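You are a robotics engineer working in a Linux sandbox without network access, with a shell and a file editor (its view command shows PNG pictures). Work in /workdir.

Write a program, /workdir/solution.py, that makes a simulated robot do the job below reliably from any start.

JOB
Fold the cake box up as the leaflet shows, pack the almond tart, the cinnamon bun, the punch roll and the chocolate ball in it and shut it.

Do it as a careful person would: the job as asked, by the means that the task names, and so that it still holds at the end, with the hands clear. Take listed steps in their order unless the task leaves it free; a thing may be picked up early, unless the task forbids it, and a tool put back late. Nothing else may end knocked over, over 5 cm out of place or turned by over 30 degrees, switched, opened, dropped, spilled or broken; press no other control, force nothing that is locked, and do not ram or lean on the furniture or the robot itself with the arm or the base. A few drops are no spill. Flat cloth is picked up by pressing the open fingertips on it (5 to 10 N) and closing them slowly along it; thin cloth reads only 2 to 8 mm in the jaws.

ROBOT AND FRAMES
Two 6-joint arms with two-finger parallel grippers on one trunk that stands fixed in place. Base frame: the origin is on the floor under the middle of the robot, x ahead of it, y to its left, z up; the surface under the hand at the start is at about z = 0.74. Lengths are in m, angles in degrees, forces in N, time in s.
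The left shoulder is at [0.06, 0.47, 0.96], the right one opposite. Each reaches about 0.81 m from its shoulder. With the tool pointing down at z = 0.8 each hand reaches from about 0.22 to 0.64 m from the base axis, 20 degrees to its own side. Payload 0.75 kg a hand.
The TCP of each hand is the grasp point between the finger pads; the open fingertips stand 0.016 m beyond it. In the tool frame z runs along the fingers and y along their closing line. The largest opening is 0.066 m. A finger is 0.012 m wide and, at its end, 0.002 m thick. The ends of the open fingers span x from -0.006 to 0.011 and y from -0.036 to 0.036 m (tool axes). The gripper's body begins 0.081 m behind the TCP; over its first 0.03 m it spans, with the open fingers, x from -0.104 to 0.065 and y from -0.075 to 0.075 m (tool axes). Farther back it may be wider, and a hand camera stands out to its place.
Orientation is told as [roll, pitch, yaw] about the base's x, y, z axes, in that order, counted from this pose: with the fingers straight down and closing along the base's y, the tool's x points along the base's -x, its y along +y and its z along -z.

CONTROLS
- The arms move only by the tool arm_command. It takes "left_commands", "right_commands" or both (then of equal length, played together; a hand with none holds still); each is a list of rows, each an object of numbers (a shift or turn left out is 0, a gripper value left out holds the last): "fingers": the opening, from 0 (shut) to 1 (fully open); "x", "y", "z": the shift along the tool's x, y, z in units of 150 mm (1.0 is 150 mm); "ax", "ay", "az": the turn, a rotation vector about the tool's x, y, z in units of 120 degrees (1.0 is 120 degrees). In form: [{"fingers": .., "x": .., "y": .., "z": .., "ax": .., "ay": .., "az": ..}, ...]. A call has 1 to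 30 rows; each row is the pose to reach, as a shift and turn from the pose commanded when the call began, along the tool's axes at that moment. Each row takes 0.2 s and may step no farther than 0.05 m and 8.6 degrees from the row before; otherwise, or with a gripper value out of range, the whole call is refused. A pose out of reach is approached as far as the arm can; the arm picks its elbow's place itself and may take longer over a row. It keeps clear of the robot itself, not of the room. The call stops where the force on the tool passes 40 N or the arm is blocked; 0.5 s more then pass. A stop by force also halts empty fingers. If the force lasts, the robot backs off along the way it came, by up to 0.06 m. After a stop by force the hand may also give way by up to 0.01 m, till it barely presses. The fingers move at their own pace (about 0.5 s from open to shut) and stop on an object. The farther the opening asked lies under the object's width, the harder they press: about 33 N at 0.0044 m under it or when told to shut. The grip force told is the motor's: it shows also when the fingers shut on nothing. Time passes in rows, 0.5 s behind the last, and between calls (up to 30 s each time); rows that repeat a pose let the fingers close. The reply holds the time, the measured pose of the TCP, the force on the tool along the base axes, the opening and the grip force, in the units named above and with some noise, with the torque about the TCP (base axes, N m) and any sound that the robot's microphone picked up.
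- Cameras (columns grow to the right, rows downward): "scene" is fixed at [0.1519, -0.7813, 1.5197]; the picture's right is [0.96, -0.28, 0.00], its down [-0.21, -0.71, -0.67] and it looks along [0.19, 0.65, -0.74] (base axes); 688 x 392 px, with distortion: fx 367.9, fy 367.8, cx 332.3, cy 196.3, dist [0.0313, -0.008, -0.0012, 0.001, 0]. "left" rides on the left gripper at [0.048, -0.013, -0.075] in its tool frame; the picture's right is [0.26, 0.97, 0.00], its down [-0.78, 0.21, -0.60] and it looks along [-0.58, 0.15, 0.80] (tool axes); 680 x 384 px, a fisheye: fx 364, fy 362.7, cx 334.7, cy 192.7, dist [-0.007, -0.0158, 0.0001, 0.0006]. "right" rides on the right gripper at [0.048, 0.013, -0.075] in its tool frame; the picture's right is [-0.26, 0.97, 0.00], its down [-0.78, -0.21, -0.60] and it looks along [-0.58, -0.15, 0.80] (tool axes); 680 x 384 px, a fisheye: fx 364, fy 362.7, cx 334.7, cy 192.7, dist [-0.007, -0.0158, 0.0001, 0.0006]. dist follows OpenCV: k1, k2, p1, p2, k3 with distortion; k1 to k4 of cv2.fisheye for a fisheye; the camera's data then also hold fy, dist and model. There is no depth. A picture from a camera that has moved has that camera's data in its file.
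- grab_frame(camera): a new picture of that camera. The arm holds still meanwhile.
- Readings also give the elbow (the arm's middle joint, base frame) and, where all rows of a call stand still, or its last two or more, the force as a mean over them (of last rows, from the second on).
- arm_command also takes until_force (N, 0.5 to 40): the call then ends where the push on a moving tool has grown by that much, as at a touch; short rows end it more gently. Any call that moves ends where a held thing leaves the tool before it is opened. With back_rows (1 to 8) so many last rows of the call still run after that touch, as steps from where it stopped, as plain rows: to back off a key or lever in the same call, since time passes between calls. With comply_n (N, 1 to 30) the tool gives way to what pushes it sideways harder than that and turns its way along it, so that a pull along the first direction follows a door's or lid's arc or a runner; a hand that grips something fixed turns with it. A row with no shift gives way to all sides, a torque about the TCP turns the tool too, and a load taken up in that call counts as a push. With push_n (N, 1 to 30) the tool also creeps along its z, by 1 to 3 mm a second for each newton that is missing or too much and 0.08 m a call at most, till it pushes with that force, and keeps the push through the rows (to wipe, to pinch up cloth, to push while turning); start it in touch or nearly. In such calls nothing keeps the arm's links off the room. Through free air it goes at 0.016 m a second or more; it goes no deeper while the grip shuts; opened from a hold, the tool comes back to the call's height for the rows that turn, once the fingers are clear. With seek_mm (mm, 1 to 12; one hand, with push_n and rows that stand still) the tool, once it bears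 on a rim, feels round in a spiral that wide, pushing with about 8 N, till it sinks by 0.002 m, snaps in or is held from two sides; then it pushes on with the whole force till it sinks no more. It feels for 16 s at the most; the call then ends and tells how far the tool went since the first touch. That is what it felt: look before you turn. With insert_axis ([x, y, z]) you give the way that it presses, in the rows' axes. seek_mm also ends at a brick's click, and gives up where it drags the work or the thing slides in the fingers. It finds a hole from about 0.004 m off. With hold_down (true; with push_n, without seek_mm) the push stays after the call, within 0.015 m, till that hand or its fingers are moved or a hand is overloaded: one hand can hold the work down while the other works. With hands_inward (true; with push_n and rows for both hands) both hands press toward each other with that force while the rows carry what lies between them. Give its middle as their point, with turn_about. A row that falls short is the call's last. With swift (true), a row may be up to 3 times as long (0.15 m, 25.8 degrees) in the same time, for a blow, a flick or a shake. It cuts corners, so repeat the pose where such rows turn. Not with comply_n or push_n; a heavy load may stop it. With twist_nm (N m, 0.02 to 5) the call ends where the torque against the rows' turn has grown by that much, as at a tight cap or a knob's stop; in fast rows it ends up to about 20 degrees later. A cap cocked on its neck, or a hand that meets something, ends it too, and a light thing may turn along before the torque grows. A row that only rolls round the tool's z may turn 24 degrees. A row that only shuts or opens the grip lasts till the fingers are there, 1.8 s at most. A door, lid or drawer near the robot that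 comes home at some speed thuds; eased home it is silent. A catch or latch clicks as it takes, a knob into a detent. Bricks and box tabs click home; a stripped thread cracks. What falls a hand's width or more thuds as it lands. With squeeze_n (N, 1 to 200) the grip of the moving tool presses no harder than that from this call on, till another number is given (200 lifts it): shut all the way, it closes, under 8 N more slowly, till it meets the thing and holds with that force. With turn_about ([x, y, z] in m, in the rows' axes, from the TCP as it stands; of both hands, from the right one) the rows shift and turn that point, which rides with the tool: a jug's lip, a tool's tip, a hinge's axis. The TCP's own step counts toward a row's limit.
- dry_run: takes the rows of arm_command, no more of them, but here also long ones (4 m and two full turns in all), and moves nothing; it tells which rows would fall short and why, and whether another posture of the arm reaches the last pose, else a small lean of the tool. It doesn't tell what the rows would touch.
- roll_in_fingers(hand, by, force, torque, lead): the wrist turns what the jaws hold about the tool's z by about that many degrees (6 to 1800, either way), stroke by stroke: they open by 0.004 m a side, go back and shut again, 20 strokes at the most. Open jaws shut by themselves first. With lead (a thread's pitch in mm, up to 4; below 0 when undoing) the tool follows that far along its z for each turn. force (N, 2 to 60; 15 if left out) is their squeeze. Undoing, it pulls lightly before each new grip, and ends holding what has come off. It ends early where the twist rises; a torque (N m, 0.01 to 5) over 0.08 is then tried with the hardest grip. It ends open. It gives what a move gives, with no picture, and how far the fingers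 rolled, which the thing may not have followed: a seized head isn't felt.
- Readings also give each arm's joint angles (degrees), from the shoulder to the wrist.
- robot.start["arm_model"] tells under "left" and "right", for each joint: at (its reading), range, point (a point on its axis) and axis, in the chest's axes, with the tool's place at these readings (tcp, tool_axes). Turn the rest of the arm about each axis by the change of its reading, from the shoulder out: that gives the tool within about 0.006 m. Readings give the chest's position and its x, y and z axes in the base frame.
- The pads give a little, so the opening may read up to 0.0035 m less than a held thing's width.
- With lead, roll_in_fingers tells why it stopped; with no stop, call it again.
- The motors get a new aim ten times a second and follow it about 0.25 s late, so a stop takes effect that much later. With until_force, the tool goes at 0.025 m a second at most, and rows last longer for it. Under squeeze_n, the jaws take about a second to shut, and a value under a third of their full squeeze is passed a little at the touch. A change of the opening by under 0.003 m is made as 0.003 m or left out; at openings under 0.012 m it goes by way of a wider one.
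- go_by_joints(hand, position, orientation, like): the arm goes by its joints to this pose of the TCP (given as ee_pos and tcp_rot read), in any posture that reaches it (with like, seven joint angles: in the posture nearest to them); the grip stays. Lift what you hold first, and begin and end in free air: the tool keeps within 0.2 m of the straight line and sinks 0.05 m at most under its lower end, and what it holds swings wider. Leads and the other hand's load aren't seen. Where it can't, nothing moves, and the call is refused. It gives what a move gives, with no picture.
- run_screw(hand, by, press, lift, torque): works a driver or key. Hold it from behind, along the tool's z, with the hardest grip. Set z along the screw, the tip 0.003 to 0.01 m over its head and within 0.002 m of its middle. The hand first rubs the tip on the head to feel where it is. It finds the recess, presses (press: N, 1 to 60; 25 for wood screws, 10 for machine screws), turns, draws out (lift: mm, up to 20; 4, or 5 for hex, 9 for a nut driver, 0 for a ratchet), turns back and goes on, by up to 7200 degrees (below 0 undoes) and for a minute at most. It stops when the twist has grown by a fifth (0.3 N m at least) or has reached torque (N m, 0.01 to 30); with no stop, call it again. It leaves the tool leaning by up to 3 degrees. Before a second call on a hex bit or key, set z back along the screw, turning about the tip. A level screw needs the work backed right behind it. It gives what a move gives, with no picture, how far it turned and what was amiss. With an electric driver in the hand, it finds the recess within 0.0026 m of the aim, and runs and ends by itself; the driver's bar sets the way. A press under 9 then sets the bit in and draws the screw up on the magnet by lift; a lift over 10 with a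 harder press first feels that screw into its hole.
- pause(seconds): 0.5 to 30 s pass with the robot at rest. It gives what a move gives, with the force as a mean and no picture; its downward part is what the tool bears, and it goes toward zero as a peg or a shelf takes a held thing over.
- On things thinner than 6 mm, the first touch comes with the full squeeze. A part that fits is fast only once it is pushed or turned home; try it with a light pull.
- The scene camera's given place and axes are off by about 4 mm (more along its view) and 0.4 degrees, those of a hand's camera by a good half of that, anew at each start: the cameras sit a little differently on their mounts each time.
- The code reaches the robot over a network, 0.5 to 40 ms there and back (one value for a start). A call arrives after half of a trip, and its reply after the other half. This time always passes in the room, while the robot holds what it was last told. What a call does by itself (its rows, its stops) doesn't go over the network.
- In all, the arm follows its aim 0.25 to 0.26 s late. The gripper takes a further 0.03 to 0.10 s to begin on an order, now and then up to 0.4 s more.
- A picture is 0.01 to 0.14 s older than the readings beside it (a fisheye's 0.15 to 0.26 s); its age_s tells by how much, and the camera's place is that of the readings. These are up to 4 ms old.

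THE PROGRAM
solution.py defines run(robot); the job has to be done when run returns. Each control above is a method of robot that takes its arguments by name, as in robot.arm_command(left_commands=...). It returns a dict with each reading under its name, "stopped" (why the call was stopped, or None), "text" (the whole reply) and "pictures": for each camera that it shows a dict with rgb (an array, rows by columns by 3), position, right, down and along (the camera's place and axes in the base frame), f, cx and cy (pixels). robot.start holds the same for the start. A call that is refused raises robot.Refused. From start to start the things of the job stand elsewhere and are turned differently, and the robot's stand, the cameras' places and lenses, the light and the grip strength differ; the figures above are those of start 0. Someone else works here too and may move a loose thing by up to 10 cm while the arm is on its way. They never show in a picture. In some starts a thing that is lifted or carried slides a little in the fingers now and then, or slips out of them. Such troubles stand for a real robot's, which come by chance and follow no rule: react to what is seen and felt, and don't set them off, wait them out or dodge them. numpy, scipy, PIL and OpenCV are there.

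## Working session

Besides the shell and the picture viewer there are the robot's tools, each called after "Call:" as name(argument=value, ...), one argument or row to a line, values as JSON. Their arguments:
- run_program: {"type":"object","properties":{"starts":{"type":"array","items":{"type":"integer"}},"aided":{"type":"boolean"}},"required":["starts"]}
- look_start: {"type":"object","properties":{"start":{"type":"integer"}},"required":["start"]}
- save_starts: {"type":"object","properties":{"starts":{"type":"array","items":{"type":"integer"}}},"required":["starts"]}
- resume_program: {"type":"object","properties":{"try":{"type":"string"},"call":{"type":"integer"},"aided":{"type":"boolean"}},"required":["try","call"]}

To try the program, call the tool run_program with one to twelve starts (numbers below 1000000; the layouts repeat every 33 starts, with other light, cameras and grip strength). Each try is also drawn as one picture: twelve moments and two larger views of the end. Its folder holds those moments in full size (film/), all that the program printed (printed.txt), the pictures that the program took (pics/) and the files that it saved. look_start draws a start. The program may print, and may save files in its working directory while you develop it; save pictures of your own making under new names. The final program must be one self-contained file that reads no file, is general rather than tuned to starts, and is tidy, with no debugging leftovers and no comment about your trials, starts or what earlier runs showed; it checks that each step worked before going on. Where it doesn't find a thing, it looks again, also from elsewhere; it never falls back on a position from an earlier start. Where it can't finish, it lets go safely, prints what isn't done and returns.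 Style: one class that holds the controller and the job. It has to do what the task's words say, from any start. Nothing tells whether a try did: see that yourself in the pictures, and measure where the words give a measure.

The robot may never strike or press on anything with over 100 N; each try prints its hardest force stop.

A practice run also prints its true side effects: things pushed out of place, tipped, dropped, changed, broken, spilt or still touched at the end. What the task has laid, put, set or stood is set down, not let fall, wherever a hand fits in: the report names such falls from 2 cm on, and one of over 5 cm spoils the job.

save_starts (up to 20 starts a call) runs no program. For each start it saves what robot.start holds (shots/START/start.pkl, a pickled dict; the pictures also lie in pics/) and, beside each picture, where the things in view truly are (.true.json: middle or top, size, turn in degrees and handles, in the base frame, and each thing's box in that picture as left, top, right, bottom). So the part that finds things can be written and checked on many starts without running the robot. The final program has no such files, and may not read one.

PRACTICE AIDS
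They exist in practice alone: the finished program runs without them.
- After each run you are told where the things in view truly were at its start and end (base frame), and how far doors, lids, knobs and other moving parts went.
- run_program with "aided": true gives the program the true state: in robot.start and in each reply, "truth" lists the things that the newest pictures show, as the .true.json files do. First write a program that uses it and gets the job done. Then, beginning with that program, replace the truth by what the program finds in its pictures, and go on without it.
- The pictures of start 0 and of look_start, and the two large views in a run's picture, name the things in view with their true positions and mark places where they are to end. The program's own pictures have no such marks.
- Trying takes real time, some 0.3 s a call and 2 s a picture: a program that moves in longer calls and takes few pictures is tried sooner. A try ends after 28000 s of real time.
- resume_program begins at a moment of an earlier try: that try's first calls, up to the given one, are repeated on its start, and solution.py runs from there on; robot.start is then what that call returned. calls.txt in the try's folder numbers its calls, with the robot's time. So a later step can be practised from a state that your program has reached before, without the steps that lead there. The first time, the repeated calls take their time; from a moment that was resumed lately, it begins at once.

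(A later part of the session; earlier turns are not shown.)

Call:
run_program(
  starts=[29,10,32],
  aided=true,
)

```text
start 29: the program ran to its end; ended at 1097 s after 838 calls; force stops 0; side effects: none; picture: runs/071_start29/film.png
truly, at the start (base frame, m): cake box middle [0.393, -0.247, 0.741], turned -138.0 degrees; almond tart middle [0.36, 0.287, 0.752], turned 19.0 degrees; cake box inside top [0.394, -0.248, 0.742], turned -138.0 degrees; cinnamon bun middle [0.499, 0.107, 0.753], turned -168.0 degrees; punch roll middle [0.389, 0.065, 0.752], turned 123.0 degrees; chocolate ball middle [0.328, 0.191, 0.756], turned -5.0 degrees; cake box left front ear middle [0.398, -0.089, 0.741], turned to -0.0 degrees (shut 90.0, open 0.0); cake box wall top middle [0.298, -0.141, 0.741], turned to -0.0 degrees (shut 90.0, open 0.0); cake box inner wall middle [0.28, -0.12, 0.741], turned to -0.0 degrees (shut 90.0, open 0.0); cake box front wall middle [0.317, -0.162, 0.741], turned to -0.0 degrees (shut 90.0, open 0.0); cake box left side middle [0.475, -0.173, 0.741], turned to -0.0 degrees (shut 90.0, open 0.0); cake box right front ear middle [0.236, -0.235, 0.741], turned to -0.0 degrees (shut 90.0, open 0.0); cake box right side middle [0.312, -0.32, 0.741], turned to -0.0 degrees (shut 90.0, open 0.0); cake box left back ear middle [0.549, -0.257, 0.741], turned to 0.0 degrees (shut 90.0, open 0.0); cake box back wall middle [0.469, -0.331, 0.741], turned to -0.0 degrees (shut 90.0, open 0.0); cake box right back ear middle [0.387, -0.403, 0.741], turned to 0.0 degrees (shut 90.0, open 0.0)
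truly, at the end (base frame, m): cake box middle [0.351, -0.153, 0.741], turned -177.0 degrees; almond tart middle [0.36, 0.287, 0.752], turned 19.0 degrees; cake box inside top [0.351, -0.154, 0.742], turned -177.0 degrees; cinnamon bun middle [0.499, 0.196, 0.753], turned -168.0 degrees; punch roll middle [0.402, 0.214, 0.753], turned 123.0 degrees; chocolate ball middle [0.328, 0.191, 0.756], turned -5.0 degrees; cake box right lid wing middle [0.261, -0.384, 0.741], turned to 0.6 degrees (shut 90.0, open 0.0); cake box lid middle [0.362, -0.375, 0.741], turned to -0.0 degrees (shut 90.0, open 0.0); cake box right back ear middle [0.262, -0.268, 0.767], turned to -21.3 degrees (shut 90.0, open 0.0); cake box lid flap middle [0.367, -0.48, 0.741], turned to 0.1 degrees (shut 90.0, open 0.0); cake box back wall middle [0.356, -0.266, 0.741], turned to 0.0 degrees (shut 90.0, open 0.0); cake box left lid wing middle [0.462, -0.374, 0.741], turned to 0.6 degrees (shut 90.0, open 0.0); cake box left back ear middle [0.445, -0.26, 0.767], turned to -11.1 degrees (shut 90.0, open 0.0); cake box right side middle [0.267, -0.157, 0.767], turned to 89.2 degrees (shut 90.0, open 0.0); cake box left side middle [0.434, -0.149, 0.767], turned to 89.2 degrees (shut 90.0, open 0.0); cake box wall top middle [0.347, -0.068, 0.793], turned to 88.0 degrees (shut 90.0, open 0.0)
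truly, parts that move: cake box left front ear turns from 90 (shut) to 0 (open) degrees: -0 at the start, -28.1 to 157.3 on the way, 89.6 at the end; cake box wall top turns from 90 (shut) to 0 (open) degrees: -0 at the start, -8.1 to 90.2 on the way, 88 at the end; cake box inner wall turns from 90 (shut) to 0 (open) degrees: -0 at the start, -1.9 to 120.9 on the way, 91.2 at the end; cake box front wall turns from 90 (shut) to 0 (open) degrees: -0 at the start, -5 to 90.5 on the way, 89.5 at the end; cake box left side turns from 90 (shut) to 0 (open) degrees: -0 at the start, -0 to 154.1 on the way, 89.2 at the end; cake box right front ear turns from 90 (shut) to 0 (open) degrees: -0 at the start, -53.6 to 157.5 on the way, 89.6 at the end; cake box right side turns from 90 (shut) to 0 (open) degrees: -0 at the start, -0 to 161.2 on the way, 89.2 at the end; cake box left back ear turns from 90 (shut) to 0 (open) degrees: 0 at the start, -28.3 to 1.3 on the way, -11.1 at the end
TROUBLE in fold_front_walls the front wall does not lock call 834
checkpoints 140 388 426 real 1345

start 10: the program ran to its end; ended at 1521 s after 1212 calls; force stops 0; side effects: none; picture: runs/071_start10/film.png
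truly, at the start (base frame, m): cake box middle [0.36, -0.033, 0.741], turned 150.0 degrees; almond tart middle [0.376, 0.209, 0.752], turned -99.0 degrees; cake box inside top [0.359, -0.034, 0.742], turned 150.0 degrees; cinnamon bun middle [0.368, 0.37, 0.753], turned -107.0 degrees; punch roll middle [0.213, 0.184, 0.752], turned -106.0 degrees; chocolate ball middle [0.54, 0.176, 0.756], turned 60.0 degrees; cake box right side middle [0.265, 0.023, 0.741], turned to -0.0 degrees (shut 90.0, open 0.0); cake box front wall middle [0.417, 0.065, 0.741], turned to -0.0 degrees (shut 90.0, open 0.0); cake box back wall middle [0.302, -0.13, 0.741], turned to -0.0 degrees (shut 90.0, open 0.0); cake box left side middle [0.454, -0.088, 0.741], turned to -0.0 degrees (shut 90.0, open 0.0); cake box wall top middle [0.431, 0.089, 0.741], turned to -0.0 degrees (shut 90.0, open 0.0); cake box right front ear middle [0.323, 0.121, 0.741], turned to -0.0 degrees (shut 90.0, open 0.0); cake box right back ear middle [0.208, -0.074, 0.741], turned to 0.0 degrees (shut 90.0, open 0.0); cake box inner wall middle [0.446, 0.113, 0.741], turned to -0.0 degrees (shut 90.0, open 0.0); cake box left front ear middle [0.512, 0.01, 0.741], turned to -0.0 degrees (shut 90.0, open 0.0); cake box left back ear middle [0.397, -0.185, 0.741], turned to 0.0 degrees (shut 90.0, open 0.0)
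truly, at the end (base frame, m): cake box middle [0.362, -0.038, 0.741], turned -180.0 degrees; almond tart middle [0.349, 0.24, 0.752], turned -99.0 degrees; cake box inside top [0.362, -0.04, 0.742], turned -180.0 degrees; cinnamon bun middle [0.368, 0.37, 0.753], turned -107.0 degrees; punch roll middle [0.294, 0.309, 0.753], turned -107.0 degrees; chocolate ball middle [0.54, 0.176, 0.756], turned 60.0 degrees; cake box lid flap middle [0.363, -0.309, 0.88], turned to 48.4 degrees (shut 90.0, open 0.0); cake box right lid wing middle [0.281, -0.232, 0.826], turned to 86.1 degrees (shut 90.0, open 0.0); cake box lid middle [0.363, -0.241, 0.808], turned to 19.4 degrees (shut 90.0, open 0.0); cake box left lid wing middle [0.444, -0.232, 0.826], turned to 88.0 degrees (shut 90.0, open 0.0); cake box right back ear middle [0.305, -0.129, 0.768], turned to 78.3 degrees (shut 90.0, open 0.0); cake box back wall middle [0.363, -0.15, 0.749], turned to 18.0 degrees (shut 90.0, open 0.0); cake box left back ear middle [0.419, -0.128, 0.767], turned to 79.1 degrees (shut 90.0, open 0.0); cake box inner wall middle [0.362, 0.101, 0.781], turned to 58.2 degrees (shut 90.0, open 0.0); cake box wall top middle [0.362, 0.101, 0.754], turned to 23.4 degrees (shut 90.0, open 0.0); cake box front wall middle [0.362, 0.074, 0.747], turned to 12.9 degrees (shut 90.0, open 0.0)
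truly, parts that move: cake box right side turns from 90 (shut) to 0 (open) degrees: -0 at the start, -0 to 155.2 on the way, 88.1 at the end; cake box front wall turns from 90 (shut) to 0 (open) degrees: -0 at the start, -2.4 to 90.8 on the way, 12.9 at the end; cake box back wall turns from 90 (shut) to 0 (open) degrees: -0 at the start, -2.2 to 20.9 on the way, 18 at the end; cake box left side turns from 90 (shut) to 0 (open) degrees: -0 at the start, -0 to 155.2 on the way, 88.4 at the end; cake box wall top turns from 90 (shut) to 0 (open) degrees: -0 at the start, -0 to 89.7 on the way, 23.4 at the end; cake box right front ear turns from 90 (shut) to 0 (open) degrees: -0 at the start, -31.8 to 158.2 on the way, 81.6 at the end; cake box right back ear turns from 90 (shut) to 0 (open) degrees: 0 at the start, -32.2 to 148.8 on the way, 78.3 at the end; cake box inner wall turns from 90 (shut) to 0 (open) degrees: -0 at the start, -0 to 126.7 on the way, 58.2 at the end
TROUBLE in pack_pastries the box does not come to its place call 1211
checkpoints 250 487 517 709 739 1117 1153 real 1681

start 32: the program ran to its end; ended at 1101 s after 889 calls; force stops 0; side effects: none; picture: runs/071_start32/film.png
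truly, at the start (base frame, m): cake box middle [0.39, -0.216, 0.741], turned -164.0 degrees; almond tart middle [0.358, 0.042, 0.752], turned 168.0 degrees; cake box inside top [0.39, -0.217, 0.742], turned -164.0 degrees; cinnamon bun middle [0.464, 0.049, 0.753], turned -25.0 degrees; punch roll middle [0.397, 0.278, 0.752], turned -37.0 degrees; chocolate ball middle [0.435, 0.127, 0.756], turned 173.0 degrees; cake box front wall middle [0.359, -0.107, 0.741], turned to 0.0 degrees (shut 90.0, open 0.0); cake box wall top middle [0.351, -0.08, 0.741], turned to 0.0 degrees (shut 90.0, open 0.0); cake box right front ear middle [0.254, -0.136, 0.741], turned to 0.0 degrees (shut 90.0, open 0.0); cake box inner wall middle [0.343, -0.053, 0.741], turned to 0.0 degrees (shut 90.0, open 0.0); cake box right side middle [0.285, -0.246, 0.741], turned to -0.0 degrees (shut 90.0, open 0.0); cake box left front ear middle [0.464, -0.076, 0.741], turned to -0.0 degrees (shut 90.0, open 0.0); cake box left side middle [0.495, -0.186, 0.741], turned to -0.0 degrees (shut 90.0, open 0.0); cake box back wall middle [0.421, -0.325, 0.741], turned to -0.0 degrees (shut 90.0, open 0.0); cake box right back ear middle [0.316, -0.354, 0.741], turned to 0.0 degrees (shut 90.0, open 0.0); cake box left back ear middle [0.526, -0.294, 0.741], turned to 0.0 degrees (shut 90.0, open 0.0)
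truly, at the end (base frame, m): cake box middle [0.342, -0.149, 0.741], turned -176.0 degrees; almond tart middle [0.343, 0.205, 0.752], turned 168.0 degrees; cake box inside top [0.342, -0.15, 0.742], turned -176.0 degrees; cinnamon bun middle [0.469, 0.2, 0.753], turned -24.0 degrees; punch roll middle [0.397, 0.278, 0.752], turned -37.0 degrees; chocolate ball middle [0.558, 0.216, 0.756], turned 174.0 degrees; cake box right lid wing middle [0.257, -0.382, 0.741], turned to 0.6 degrees (shut 90.0, open 0.0); cake box lid middle [0.357, -0.371, 0.741], turned to -0.0 degrees (shut 90.0, open 0.0); cake box right back ear middle [0.261, -0.267, 0.767], turned to -10.3 degrees (shut 90.0, open 0.0); cake box lid flap middle [0.365, -0.476, 0.741], turned to 0.1 degrees (shut 90.0, open 0.0); cake box back wall middle [0.35, -0.262, 0.741], turned to 0.0 degrees (shut 90.0, open 0.0); cake box left lid wing middle [0.458, -0.368, 0.741], turned to 0.3 degrees (shut 90.0, open 0.0); cake box left back ear middle [0.438, -0.255, 0.767], turned to -9.9 degrees (shut 90.0, open 0.0); cake box right side middle [0.259, -0.155, 0.767], turned to 89.2 degrees (shut 90.0, open 0.0); cake box left side middle [0.426, -0.143, 0.767], turned to 89.2 degrees (shut 90.0, open 0.0); cake box wall top middle [0.337, -0.064, 0.793], turned to 88.7 degrees (shut 90.0, open 0.0)
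truly, parts that move: cake box front wall turns from 90 (shut) to 0 (open) degrees: 0 at the start, -0.1 to 92.1 on the way, 89.5 at the end; cake box wall top turns from 90 (shut) to 0 (open) degrees: 0 at the start, -0.1 to 90.7 on the way, 88.7 at the end; cake box right front ear turns from 90 (shut) to 0 (open) degrees: 0 at the start, -32.2 to 157.9 on the way, 89.6 at the end; cake box inner wall turns from 90 (shut) to 0 (open) degrees: 0 at the start, -0.1 to 127.2 on the way, 90.5 at the end; cake box right side turns from 90 (shut) to 0 (open) degrees: -0 at the start, -0 to 155.6 on the way, 89.2 at the end; cake box left front ear turns from 90 (shut) to 0 (open) degrees: -0 at the start, -25.7 to 152.4 on the way, 89.6 at the end; cake box left side turns from 90 (shut) to 0 (open) degrees: -0 at the start, -0 to 152.8 on the way, 89.2 at the end; cake box back wall turns from 90 (shut) to 0 (open) degrees: -0 at the start, -2.4 to 1.7 on the way, 0 at the end
TROUBLE in fold_front_walls the front wall does not lock call 885
checkpoints 176 392 430 real 1375
```

```bash
cd /workdir && cat > lg.sh <<'E'
#!/bin/bash
# lg.sh run from to [pattern] [width]
awk -v a=$2 -v b=$3 '{ if (match($0,/^\[[0-9]+\]/)) {n=substr($0,2,RLENGTH-2)+0; if (n>=a && n<=b) print} }' runs/$1/log.txt | grep -E "${4:-.}" | sed -E 's/ +/ /g; s/\[ /[/g; s/([0-9]\.[0-9])[0-9]{4,}/\1/g' | cut -c1-${5:-200}
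E
chmod +x lg.sh; for k in 29 32 10; do echo == $k; awk '/== fold_front_walls/{f=1} /== fold_back_ears/{f=0} f' runs/071_start$k/log.txt | grep -E "shut|ridge|click|off:|see left" | sed -E 's/ +/ /g; s/\[ /[/g; s/([0-9]\.[0-9])[0-9]{4,}/\1/g; s/ side\+.*heel- -?[0-9]+//' | cut -c1-230 | head -15; done
```

```text
== 29
[541] off: tips [2.2 -147.6 148.3] [2.4 -117.9 150. ] op 29.8 g 0.0 F [-0. 1. -4.] | box [343.2 -134.7 180.1] 0 front 36 top 24 inner 22
[545] see left 1.00 box [340.3 -132.6 180.2] err [-2.9 1.9 0. ] {'front': (35, 36), 'top': (24, 24), 'inner': (24, 22)} [162.0, 166.0, 1.5]
[559] shut: tips [33.2 -88.8 34.6] [33.2 -83.6 34.6] op 5.2 g 15.9 F [4. -10. 1.] | box [343.9 -134.5 180.1] 0 front 90 top 59 inner 120
[566] ridge 8.3: tips [-40.7 -100.2 56.4] [-40.7 -100.2 56.4] op 0.0 g 25.7 F [7. 7. 13.] | box [345.2 -134.8 180.7] 1 front 90 top 59 inner 121
[568] ridge 7.8: tips [-41.1 -99.9 56.3] [-41.1 -99.9 56.3] op 0.0 g 25.2 F [8. 7. 20.] | box [345.6 -134.3 181. ] 2 front 90 top 60 inner 120 back -2
[571] ridge 7.0: tips [-40.7 -100.1 53.9] [-40.7 -100.1 53.9] op 0.0 g 25.6 F [4. 5. 28.] | box [346.4 -133.9 181. ] 2 front 90 top 90 inner 90 back -2
[578] off: tips [51. -100.4 108.2] [51.1 -70.2 108.2] op 30.2 g 0.1 F [0. 1. -3.] | box [346.4 -133.3 181. ] 0 front 90 top 89 inner 90
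[582] see left 0.79 box [336.3 -148.8 180.5] err [-10.3 -15.5 -0.6] {'front': (68, 90), 'top': (60, 89), 'inner': (60, 90), 'side+': (82, 89), 'ear+': (81, 90), 'side-': (83, 89), 'ear-': (81, 90)} [38.0, 44.0, 48.0, -56.0, -32.8,
[621] shut: tips [36.4 -88.6 32.8] [36.2 -82.6 32.7] op 6.0 g 17.2 F [3. -17. 0.] | box [352.8 -139.1 179.3] 0 front 90 top 88 inner 92
[628] ridge 7.4: tips [-34.4 -94.3 54.3] [-34.4 -94.3 54.3] op 0.0 g 26.1 F [2. 6. 13.] | box [346.6 -145.3 181. ] 0 front 90 top 88 inner 92
[630] ridge 7.1: tips [-34.6 -94.1 54.2] [-34.6 -94.1 54.2] op 0.0 g 26.2 F [7. 5. 22.] | box [346.8 -145.1 181.2] 0 front 90 top 89 inner 92
[632] ridge 7.7: tips [-34.7 -94. 54.1] [-34.7 -94. 54.1] op 0.0 g 25.0 F [6. 6. 28.] | box [347.2 -144.9 181.4] 0 front 90 top 89 inner 92
[634] ridge 7.7: tips [-35.2 -94.5 53.9] [-35.2 -94.5 53.9] op 0.0 g 25.6 F [8. 8. 34.] | box [347.4 -144.9 181.5] 0 front 90 top 90 inner 91
[640] off: tips [51.3 -118.6 107.4] [51.8 -52.6 106.9] op 66.0 g 0.1 F [-1. 1. -4.] | box [347.6 -144.9 181.5] 0 front 90 top 88 inner 91
[643] see left 0.82 box [338.2 -147. 181.6] err [-9.4 -2.1 0.1] {'front': (83, 90), 'top': (90, 88), 'inner': (90, 91), 'side+': (82, 89), 'ear+': (83, 90), 'side-': (83, 89), 'ear-': (82, 90)} [72.0, 44.0, 52.0, 18.0, -28.4, -94.
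== 32
[570] off: tips [-3.1 -150.8 144.8] [-2.9 -121.6 150.3] op 29.7 g 0.1 F [-0. -0. -4.] | box [332.4 -133.9 180.3] 0 front 34 top 15 inner 26
[574] see left 0.98 box [339.5 -137.7 180.1] err [7.1 -3.8 -0.2] {'front': (32, 34), 'top': (22, 15), 'inner': (21, 26), 'heel+': (-19, -10)} [157.2, 159.6, 77.6]
[596] shut: tips [23. -83. 35.] [23. -77.7 34.9] op 5.3 g 16.6 F [3. -12. 0.] | box [333.2 -130.9 180.4] 1 front 90 top 54 inner 126
[604] ridge 8.0: tips [-51.8 -92.3 57.6] [-51.8 -92.3 57.6] op 0.0 g 22.6 F [6. 5. 13.] | box [333.2 -132.8 180.7] 1 front 90 top 56 inner 124
[606] ridge 8.4: tips [-52.2 -93.1 57.1] [-52.2 -93.1 57.1] op 0.0 g 22.7 F [6. 5. 21.] | box [333.6 -132.5 181. ] 2 front 90 top 58 inner 122 back -2
[608] ridge 6.0: tips [-52.2 -91.9 54.3] [-52.2 -91.9 54.3] op 0.0 g 22.9 F [6. 6. 27.] | box [334.1 -131.9 181.2] 2 front 90 top 90 inner 90 back -2 heard: click, click
[615] off: tips [41.2 -94.8 104.9] [41.6 -64.4 104.9] op 30.4 g 0.1 F [-2. 6. -2.] | box [333.4 -132.2 181. ] 0 front 90 top 89 inner 90
[619] see left 0.84 box [331.7 -144.2 180.2] err [-1.8 -12. -0.8] {'front': (78, 90), 'top': (75, 89), 'inner': (75, 90), 'side+': (78, 89), 'ear+': (82, 90), 'heel+': (-19, -10), 'side-': (81, 89), 'ear-': (79, 90)} [34.0, 56.0, 
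[649] shut: tips [26.4 -83.2 34.2] [26.5 -77.3 34.1] op 5.9 g 17.4 F [3. -11. 2.] | box [334.2 -132.1 181.4] 0 front 90 top 88 inner 92
[656] ridge 8.1: tips [-42.6 -88.3 54.8] [-42.6 -88.3 54.8] op 0.0 g 25.3 F [9. 6. 13.] | box [333.4 -136.1 181.5] 0 front 90 top 88 inner 92
[658] ridge 7.6: tips [-43.1 -88.9 54.7] [-43.1 -88.9 54.7] op 0.0 g 25.8 F [7. 7. 23.] | box [333.6 -135.9 181.5] 1 front 90 top 89 inner 92
[660] ridge 7.8: tips [-42.6 -89.2 54.5] [-42.6 -89.2 54.5] op 0.0 g 25.2 F [6. 6. 28.] | box [334.4 -135.9 181.5] 1 front 90 top 90 inner 91
[663] ridge 8.6: tips [-42.7 -89.9 54.5] [-42.7 -89.9 54.5] op 0.0 g 25.7 F [6. 8. 30.] | box [335.1 -135.6 181.9] 2 front 90 top 91 inner 90 back -2
[670] off: tips [43.9 -114.1 108.5] [45.5 -48.1 108.8] op 66.0 g 0.1 F [0. 0. -3.] | box [333.8 -136.4 181.8] 0 front 90 top 89 inner 90
[673] see left 0.87 box [332.8 -149. 181.2] err [-1.1 -12.6 -0.7] {'front': (77, 90), 'top': (75, 89), 'inner': (75, 90), 'side+': (78, 89), 'ear+': (82, 90), 'heel+': (-19, -10), 'side-': (81, 89), 'ear-': (79, 90)} [58.0, 60.0, 
== 10
[652] off: tips [0.7 -152. 146. ] [0.6 -122.4 148.3] op 29.7 g 0.1 F [-0. -0. -3.] | box [339.4 -137. 180.2] 0 front 35 top 5 inner 43
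[656] see left 1.00 box [341.9 -136. 180.3] err [2.5 1. 0.1] {'front': (32, 35), 'top': (24, 5), 'inner': (27, 43)} [159.6, 159.6, -2.4]
[682] shut: tips [27.2 -87.8 32.5] [27.3 -82.5 32.5] op 5.3 g 15.4 F [3. -12. 1.] | box [339.6 -133.9 180.3] 1 front 90 top 53 inner 126
[689] ridge 7.7: tips [-47.8 -97. 57.7] [-47.8 -97. 57.7] op 0.0 g 23.2 F [8. 6. 13.] | box [338.8 -134.9 180.6] 0 front 90 top 55 inner 124
[691] ridge 7.7: tips [-47.6 -97.3 57.6] [-47.6 -97.3 57.6] op 0.0 g 22.6 F [8. 6. 22.] | box [339.2 -134.8 180.7] 1 front 90 top 56 inner 124
[693] ridge 7.6: tips [-47.4 -97.4 55.2] [-47.4 -97.4 55.2] op 0.0 g 22.0 F [4. 4. 27.] | box [340.2 -134.1 180.8] 2 front 90 top 90 inner 91 back -2 heard: click, click
[699] off: tips [45.9 -98.8 100.3] [46. -68.8 100. ] op 30.0 g 0.0 F [0. -1. -3.] | box [338.4 -134.3 180.3] 0 front 90 top 88 inner 91
[703] see left 0.89 box [333.1 -135.8 180.1] err [-5.3 -1.8 -0.2] {'front': (85, 90), 'top': (90, 88), 'inner': (90, 91), 'side+': (77, 89), 'ear+': (82, 90), 'side-': (83, 89), 'ear-': (81, 90)} [62.0, 56.0, 54.0, -36.0, -32.0, -
```

```bash
cd /workdir && ./lg.sh 071_start10 704 740 . 260; echo; ./lg.sh 071_start10 1117 1175 . 300
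```

```text
[709] see right 0.99 box [336.4 -131.3 180.4] err [-2. 2.9 0.1] {} 
[712] see right 0.98 box [338.9 -132.3 180.3] err [0.5 1.8 0. ] {'heel+': (-10, -11)} [238.0, 244.0]
[717] pinched: tips [90.1 118.2 36.2] [90.8 118.1 36.2] op 0.7 g 33.0 F [-3. -5. -0.] | box [338.3 -133.7 180.3] 0 inner 91 side+ 89 side- 89 ear+ 90 heel+ -11 heel- -14
[718] bent: tips [65.3 51.4 38.5] [62.7 52.8 38.6] op 3.0 g 0.5 F [-4. -4. -3.] | box [322.4 -120.6 188.8] 1 front 90 top 88 inner 91 side+ 92 side- 89 ear+ 90 ear- 90 heel+ 149 heel- -14
[724] see right 0.98 box [320.7 -115. 192.4] err [0.4 2.5 0. ] {'heel+': (72, 74)} [249.6, 252.0, 231.5]
[727] see right 1.00 box [320.5 -116.2 192.7] err [0.2 1.4 0.4] {'heel-': (-13, -14)} [242.0, 242.0]
[732] pinched: tips [-92.9 117.4 36. ] [-93.6 117.2 36. ] op 0.7 g 33.1 F [6. 2. 0.] | box [320.7 -117.4 192.3] 0 top 88 inner 91 side+ 91 side- 89 ear- 90 heel+ 74 heel- -14
[733] bent: tips [-67.8 50.5 39.7] [-66.9 50.9 39.7] op 1.0 g 33.4 F [7. 6. 4.] | box [331. -102.2 185.2] 2 front 90 top 88 inner 91 back -2 side+ 91 side- 92 ear- 90 heel+ 74 heel- 154
[739] see right 0.99 box [331.4 -102.2 184.2] err [0.3 1.7 0.1] {'heel-': (77, 78)} [154.8, 162.8, 148.4]

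[1117] see right 0.97 box [382.2 -43.5 154. ] err [-1. -0.8 0. ] {'wing-': (87, 87)} [234.8, 176.8]
[1123] pinched: tips [1.1 -89. 36.5] [1.1 -83.4 36.7] op 5.6 g 32.6 F [-15. 7. 0.] | box [382.2 -43.9 153.8] 1 front 90 top 88 inner 92 side+ 91 side- 91 ear+ 90 ear- 90 heel+ 74 heel- 77
[1124] carried: tips [0.6 -88.6 37.5] [0.6 -83. 37.7] op 5.6 g 33.0 F [-1. -1. 1.] | box [341.2 -132.8 180.2] 1 front 90 top 88 inner 92 side+ 91 side- 91 ear+ 90 ear- 90 heel+ 74 heel- 77
[1130] see right 0.96 box [339.2 -131.1 180.4] err [-2. 1.6 0.2] {} 
[1135] held: tips [37.9 -22.6 6.4] [-27.8 -22. 6.2] op 65.7 g 0.1 F [6. -10. 22.] | box [341.4 -132.9 180.2] 0 front 90 top 87 inner 92 side+ 91 side- 91 ear+ 90 ear- 90 heel+ 74 heel- 77
[1140] pinched: tips [-82. 230.4 28.9] [-81.3 230.4 28.9] op 0.7 g 32.9 F [3. -0. 4.] | box [341.3 -132.9 180.1] 0 front 90 top 87 inner 92 flap 49 side+ 91 side- 91 ear+ 90 ear- 90 wing- 87
[1141] raised: tips [-81.4 50.4 142.3] [-80.7 50.4 142.3] op 0.7 g 33.3 F [10. 15. -4.] | box [340.6 -134.3 179.7] 2 front 89 top 45 inner 92 lid 29 flap 49 side+ 86 side- 86 ear+ 89 ear- 89 wing- 88
[1142] lowered: tips [-81.2 157.6 123.5] [-80.3 157.5 123.6] op 1.0 g 33.4 F [-8. -7. -4.] | box [339.9 -134.3 179.4] 0 front 89 top 48 inner 99 lid 26 flap 49 side+ 87 side- 87 ear+ 89 ear- 89 wing- 88
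[1150] see right 0.54 box [339.2 -125.7 179. ] err [-0.4 2.1 -0.3] {'inner': (90, 62), 'back': (27, 21), 'lid': (11, 22), 'heel+': (72, 79)} [-18.7, -52.4, -68.8, -91.6]
[1153] see right 0.74 box [339.2 -126.7 179.2] err [-0.4 1.1 -0. ] {'inner': (90, 62), 'back': (26, 21), 'lid': (14, 22)} [-32.4, -33.5, -60.8, -47.5]
[1159] pinched: tips [3.3 -121.2 43.1] [3.3 -116.9 43.2] op 4.3 g 33.2 F [2. -4. 8.] | box [341.3 -162.1 179.3] 0 top 50 inner 71 lid 19 flap 48 side+ 88 side- 88 ear+ 82 ear- 81 wing+ 86
[1160] carried: tips [4.7 -150.2 46.9] [4.7 -149.2 47. ] op 1.0 g 33.4 F [-0. 4. 11.] | box [362.3 -66.1 179.9] 0 top 5 inner 80 lid 18 flap 48 side+ 88 side- 88 ear+ 82 ear- 81 wing+ 86
[1166] see right 0.46 box [359.1 20.9 179.3] err [-3.3 59.1 -1. ] {'inner': (90, 58), 'back': (26, 18), 'lid': (15, 19), 'ear+': (90, 82), 'ear-': (89, 81)} 
[1169] see right 0.28 box [359.9 28.6 180.4] err [-2.5 66.8 0.2] {'back': (27, 18), 'lid': (15, 19), 'ear+': (90, 82)} 
[1169] seek 0.1 [356. 36. 177.]
[1169] see right 0.31 box [360.9 31.6 180.5] err [-1.5 69.8 0.3] {'back': (28, 18), 'lid': (16, 19), 'ear+': (90, 82)} 
[1172] see right 0.99 box [361.1 -35.4 180.4] err [-1.3 2.9 0.1] {'front': (91, 13), 'top': (88, 23), 'inner': (90, 58), 'back': (22, 18), 'ear+': (90, 82), 'ear-': (89, 81)} 
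```

```bash
cd /workdir && ./lg.sh 071_start10 740 1117 "see|STOP|flat|bent|carried" 330 | sed -E 's/box \[[^]]*\] //; s/front 90 top.. inner .. //; s/side\+ .. side- .. ear\+ .. ear- .. //; s/heel\+ .. heel- ..//' | cut -c1-190
```

```text
[744] carried: tips [-83.4 -1.6 36.2] [-84.1 -1.6 36.2] op 0.7 g 33.0 F [4. 2. 3.] | 2 front 90 top 88 inner 91 
[749] see right 0.97 err [-1.4 2.6 0.1] {} 
[752] see right 0.95 err [-1.3 1.5 0.3] {'flap': (-1, 0)} 
[755] see right 1.00 err [0.7 0.9 0.3] {} 
[770] STOP stopped in row 3 (right hand): the held thing left the tool; the commanded pose is now the measured one: tips [-2.3 308.6 5.1] [-1.9 338.5 34.5] op 41.9 g 0.2 F [0. -1. 6.] | 1 in
[779] see right 1.00 err [-0.1 1.9 -0.2] {'flap': (12, 9), 'heel+': (70, 74)} [99.2, 117.2, 89.2, 81.2, 16.7, -6.7, -17.2]
[801] see right 0.95 err [0.4 1.3 -0.2] {'flap': (26, 25), 'heel+': (70, 74)} [88.4, 106.0, 114.0, 114.0, 110.4, 30.8, -22.4]
[823] see right 0.97 err [0.1 1.4 -0.2] {'flap': (28, 26), 'heel+': (70, 74)} [94.0, 106.0, 110.0, 122.0, 118.0, 103.1, -26.0]
[845] see right 0.98 err [0.4 1.7 -0.2] {'flap': (25, 24), 'heel+': (70, 74)} [84.4, 110.0, 114.0, 120.0, 91.1, 25.6, -2.0]
[867] see right 0.98 err [-0.7 1.3 -0.1] {'flap': (38, 37), 'heel+': (70, 74)} [28.0, 41.2, 116.0, 116.0, 124.0, 120.0, 119.2]
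[887] see right 0.84 err [-0.1 1.6 -0.2] {'flap': (50, 49), 'side+': (88, 91), 'heel+': (70, 74)} [-24.0, -16.0, 54.0, 58.0, 80.0, 88.0, 82.4]
[890] see right 0.95 err [-1.7 0.5 0.1] {'heel+': (70, 74), 'wing+': (2, 0)} 
[893] see right 1.00 err [-0.8 0.1 -0.2] {'heel+': (70, 74)} 
[915] see right 0.94 err [-0.6 0. -0. ] {'heel+': (70, 74), 'wing+': (10, 15)} [303.2, 335.2, 305.2, 291.2, 257.2, 235.2, 222.4]
[937] see right 0.92 err [-1.9 0.1 0.3] {'heel+': (70, 74), 'wing+': (19, 22)} [260.4, 266.4, 298.4, 276.4, 216.3, 158.3, 161.6]
[959] see right 0.92 err [-1.2 0.5 0.1] {'heel+': (70, 74), 'wing+': (31, 33)} [243.6, 267.6, 321.2, 325.2, 329.2, 235.2, 229.2]
[981] see right 0.95 err [-1.2 0.6 0.3] {'side+': (88, 91), 'heel+': (70, 74), 'wing+': (65, 65)} [220.0, 224.0, 228.0, 242.0, 326.0, 324.0, 316.0]
[987] bent: tips [58.4 234.1 25.3] [57.9 234.1 24.8] op 0.7 g 33.1 F [4. 1. 7.] | 0 flap 49 side+ 91 side- 91 ear+ 90  wing+ 134
[990] flat 12: tips [59.2 236.5 8.6] [34.8 236.6 3.9] op 24.8 g 0.0 F [-0. -1. 13.] | 0 flap 49 side+ 91 side- 91 ear+ 90  wing+ 166
[998] see right 0.95 err [-1.7 0.2 0.2] {'heel+': (70, 74), 'wing+': (83, 86)} [240.7, 241.2]
[1004] carried: tips [-82.1 -1.6 37.6] [-82.8 -1.6 37.5] op 0.7 g 33.4 F [-5. -8. 8.] | 2 front 90 top 88 inner 91 
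[1009] see right 0.99 err [-1.4 2.7 0.2] {'wing+': (83, 86)} 
[1012] see right 1.00 err [-0.6 -0.1 0. ] {'wing-': (1, 0)} 
[1015] see right 0.96 err [-0.6 0.3 0.2] {} 
[1037] see right 0.97 err [-0.8 0.4 0.2] {'wing-': (10, 14)} [188.8, 192.8, 180.8, 128.8, 122.8, 96.8, 92.8]
[1059] see right 1.00 err [-1.3 -0.1 0.2] {'wing-': (24, 25)} [120.8, 190.8, 194.8, 196.8, 178.8, 104.8, 76.8]
[1081] see right 0.99 err [-1.1 0.4 0.1] {'wing-': (34, 34)} [82.8, 160.8, 188.8, 190.8, 190.8, 184.8, 72.8]
[1102] see right 0.99 err [-0.4 0.6 -0.1] {'wing-': (71, 70)} [66.8, 66.8, 66.8, 68.8, 194.8, 196.8, 192.8]
[1106] bent: tips [-59.5 235.4 21.8] [-60. 235.4 22.3] op 0.7 g 32.0 F [1. 5. 7.] | 0 flap 49 side+ 91 side- 91 ear- 90  wing+ 86 wing- 135
[1109] flat 12: tips [-33. 238.1 4.1] [-56.4 237.8 8.2] op 23.8 g 0.6 F [0. 3. 5.] | 0 inner 91 flap 49 side+ 91 side- 91  wing+ 86 wing- 168
[1117] see right 0.97 err [-1. -0.8 0. ] {'wing-': (87, 87)} [234.8, 176.8]
```

```bash
cd /workdir && ./lg.sh 071_start10 756 960 "flap (down|squeeze|closed|rolled|slid)|wing\+ (down|squeeze|closed|rolled|slid)" 110
```

```text
[764] flap down: in (-7.5, 4.0) out (49.3, 2.4) op 56.8 g 0.0 F 2,26 | 0.1
[765] flap squeeze: in (-7.9, 3.7) out (42.9, 2.2) op 50.8 g 4.3 F 2,26 | 0.1
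[766] flap squeeze: in (-7.8, 3.7) out (42.7, 2.2) op 50.5 g 13.1 F 2,25 | 0.1
[767] flap rolled: in (-8.1, 4.2) out (40.7, 15.9) op 50.2 g 10.8 F 5,27 | 17.8
[768] flap rolled: in (-8.2, 4.4) out (36.3, 25.3) op 49.2 g 7.9 F 5,25 | 31.2
[769] flap rolled: in (-8.3, 4.5) out (31.1, 32.2) op 48.2 g 4.8 F 6,26 | 42.4
[771] flap rolled: in (1.9, 4.9) out (30.8, 32.9) op 40.3 g 0.1 F 7,22 | 2.5
[787] flap down: in (-10.2, 4.0) out (48.9, 3.8) op 59.1 g 0.4 F 0,22 | 9.1
[788] flap closed: in (-9.6, 4.0) out (42.9, 3.7) op 52.5 g 4.8 F 1,24 | 9.1
[789] flap closed: in (-9.5, 3.9) out (42.6, 3.9) op 52.1 g 13.5 F 3,28 | 9.4
[790] flap rolled: in (-9.9, 4.0) out (39.9, 15.9) op 51.2 g 9.8 F 2,22 | 25.9
[791] flap rolled: in (-10.3, 4.3) out (35.2, 25.6) op 50.2 g 6.0 F 2,23 | 40.2
[792] flap rolled: in (-10.2, 4.7) out (29.8, 32.7) op 48.8 g 1.8 F 3,22 | 51.8
[793] flap rolled: in (-3.9, 4.8) out (27.5, 35.0) op 43.6 g 4.3 F 3,21 | 55.9
[809] flap down: in (-10.6, 3.8) out (45.5, 3.9) op 56.1 g 0.0 F 1,25 | 24.9
[810] flap closed: in (-10.3, 3.9) out (38.2, 3.7) op 48.5 g 2.0 F 0,24 | 24.9
[811] flap closed: in (-10.3, 4.0) out (37.6, 3.8) op 47.9 g 13.7 F 1,21 | 24.9
[812] flap rolled: in (-10.6, 4.2) out (34.1, 14.7) op 45.9 g 6.5 F 2,26 | 42.5
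[813] flap rolled: in (-10.5, 4.3) out (28.1, 22.4) op 42.6 g 0.0 F 3,22 | 25.9
[814] flap rolled: in (-10.5, 4.6) out (24.0, 28.4) op 41.9 g 0.1 F 5,28 | 25.9
[815] flap rolled: in (-11.3, 4.7) out (14.8, 29.5) op 36.0 g 0.1 F 3,18 | 25.9
[831] flap down: in (-10.5, 4.0) out (44.6, 3.7) op 55.1 g 0.0 F -1,25 | 25.9
[832] flap closed: in (-10.1, 4.0) out (37.7, 3.6) op 47.9 g 1.7 F 0,25 | 26.0
[833] flap closed: in (-10.0, 4.0) out (37.2, 3.7) op 47.2 g 9.6 F 1,24 | 26.2
[834] flap rolled: in (-10.5, 4.2) out (33.8, 14.4) op 45.5 g 3.7 F 1,26 | 43.3
[835] flap rolled: in (-9.6, 4.4) out (29.1, 22.3) op 42.6 g 6.3 F 2,25 | 57.8
[836] flap rolled: in (-0.6, 5.0) out (33.3, 29.1) op 41.6 g 2.9 F 3,24 | 46.6
[837] flap rolled: in (-0.7, 5.5) out (28.6, 34.0) op 40.9 g 22.1 F 4,23 | 55.4
[853] flap down: in (-9.1, 3.9) out (47.0, 3.8) op 56.1 g 0.4 F -1,26 | 23.5
[854] flap closed: in (-9.3, 3.8) out (38.9, 3.9) op 48.2 g 0.0 F 1,26 | 23.5
[855] flap closed: in (-9.3, 3.9) out (37.6, 4.0) op 46.9 g 5.8 F 3,26 | 23.5
[856] flap rolled: in (-9.3, 4.1) out (35.0, 14.8) op 45.5 g 1.2 F 1,22 | 40.7
[857] flap rolled: in (-9.6, 4.5) out (29.8, 23.2) op 43.6 g 4.6 F 2,23 | 55.1
[858] flap rolled: in (-7.9, 4.8) out (25.6, 28.1) op 40.9 g 5.2 F 3,23 | 65.2
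[859] flap rolled: in (-7.5, 5.0) out (20.7, 31.9) op 38.9 g 5.5 F 4,22 | 74.7
[875] flap down: in (-9.8, 3.9) out (40.4, 3.8) op 50.2 g 0.0 F 1,25 | 36.9
[876] flap closed: in (-9.3, 3.9) out (32.9, 3.7) op 42.2 g 0.2 F 1,24 | 36.9
[877] flap closed: in (-9.2, 4.1) out (30.4, 3.9) op 39.6 g 1.1 F 2,22 | 40.4
[878] flap closed: in (-9.4, 3.7) out (26.6, 3.5) op 36.0 g 0.8 F 1,25 | 46.6
[879] flap slid: in (-9.6, 4.1) out (2.0, 4.1) op 11.6 g 0.3 F 3,27 | 80.4
[880] flap rolled: in (-10.1, 4.3) out (0.4, 7.2) op 10.9 g 0.0 F 3,22 | 96.9
[881] flap rolled: in (-9.8, 4.0) out (1.3, 4.6) op 11.2 g 0.2 F -0,23 | 84.6
[902] wing+ down: in (-6.0, 3.1) out (48.5, 1.7) op 54.5 g 0.1 F 1,27 | 0.5
[903] wing+ squeeze: in (-6.5, 3.0) out (43.6, 1.6) op 50.2 g 9.5 F 5,26 | 0.5
[904] wing+ rolled: in (-6.4, 3.5) out (42.0, 14.8) op 49.8 g 7.5 F 10,27 | 17.5
[905] wing+ rolled: in (-6.9, 3.7) out (37.2, 24.6) op 48.8 g 4.1 F 14,32 | 31.3
[906] wing+ rolled: in (-6.1, 4.5) out (32.3, 31.9) op 47.2 g 8.1 F 11,22 | 42.2
[907] wing+ rolled: in (0.4, 4.3) out (30.8, 34.2) op 42.6 g 0.1 F 10,20 | 16.6
[923] wing+ down: in (-8.5, 3.1) out (48.9, 2.9) op 57.4 g 0.0 F 2,22 | 15.2
[924] wing+ closed: in (-8.5, 3.3) out (42.3, 3.4) op 50.8 g 1.6 F 5,20 | 16.2
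[925] wing+ closed: in (-8.4, 3.2) out (42.4, 3.3) op 50.8 g 12.9 F 6,22 | 16.1
[926] wing+ rolled: in (-8.5, 3.7) out (39.6, 15.3) op 49.5 g 9.0 F 9,24 | 32.5
[927] wing+ rolled: in (-8.8, 3.9) out (34.9, 24.2) op 48.2 g 5.3 F 12,30 | 46.2
[928] wing+ rolled: in (-9.0, 4.3) out (27.9, 29.9) op 44.9 g 0.1 F 10,21 | 22.2
[929] wing+ rolled: in (-9.4, 4.9) out (22.6, 35.4) op 44.2 g 0.0 F 11,24 | 22.2
[945] wing+ down: in (-6.8, 3.1) out (49.6, 3.3) op 56.4 g 0.1 F 5,24 | 22.2
[946] wing+ closed: in (-6.9, 3.2) out (41.0, 3.2) op 47.9 g 0.1 F 8,24 | 22.2
[947] wing+ closed: in (-7.0, 3.2) out (39.9, 3.4) op 46.9 g 5.8 F 9,27 | 22.4
[948] wing+ rolled: in (-6.8, 3.6) out (37.4, 14.4) op 45.5 g 2.6 F 9,23 | 38.3
[949] wing+ rolled: in (-7.3, 4.1) out (32.3, 23.1) op 43.9 g 6.3 F 14,29 | 52.4
[950] wing+ rolled: in (-7.1, 4.7) out (27.5, 28.9) op 42.2 g 1.9 F 11,21 | 63.8
[951] wing+ rolled: in (-0.6, 5.2) out (26.9, 31.5) op 38.0 g 6.5 F 11,23 | 67.3
```

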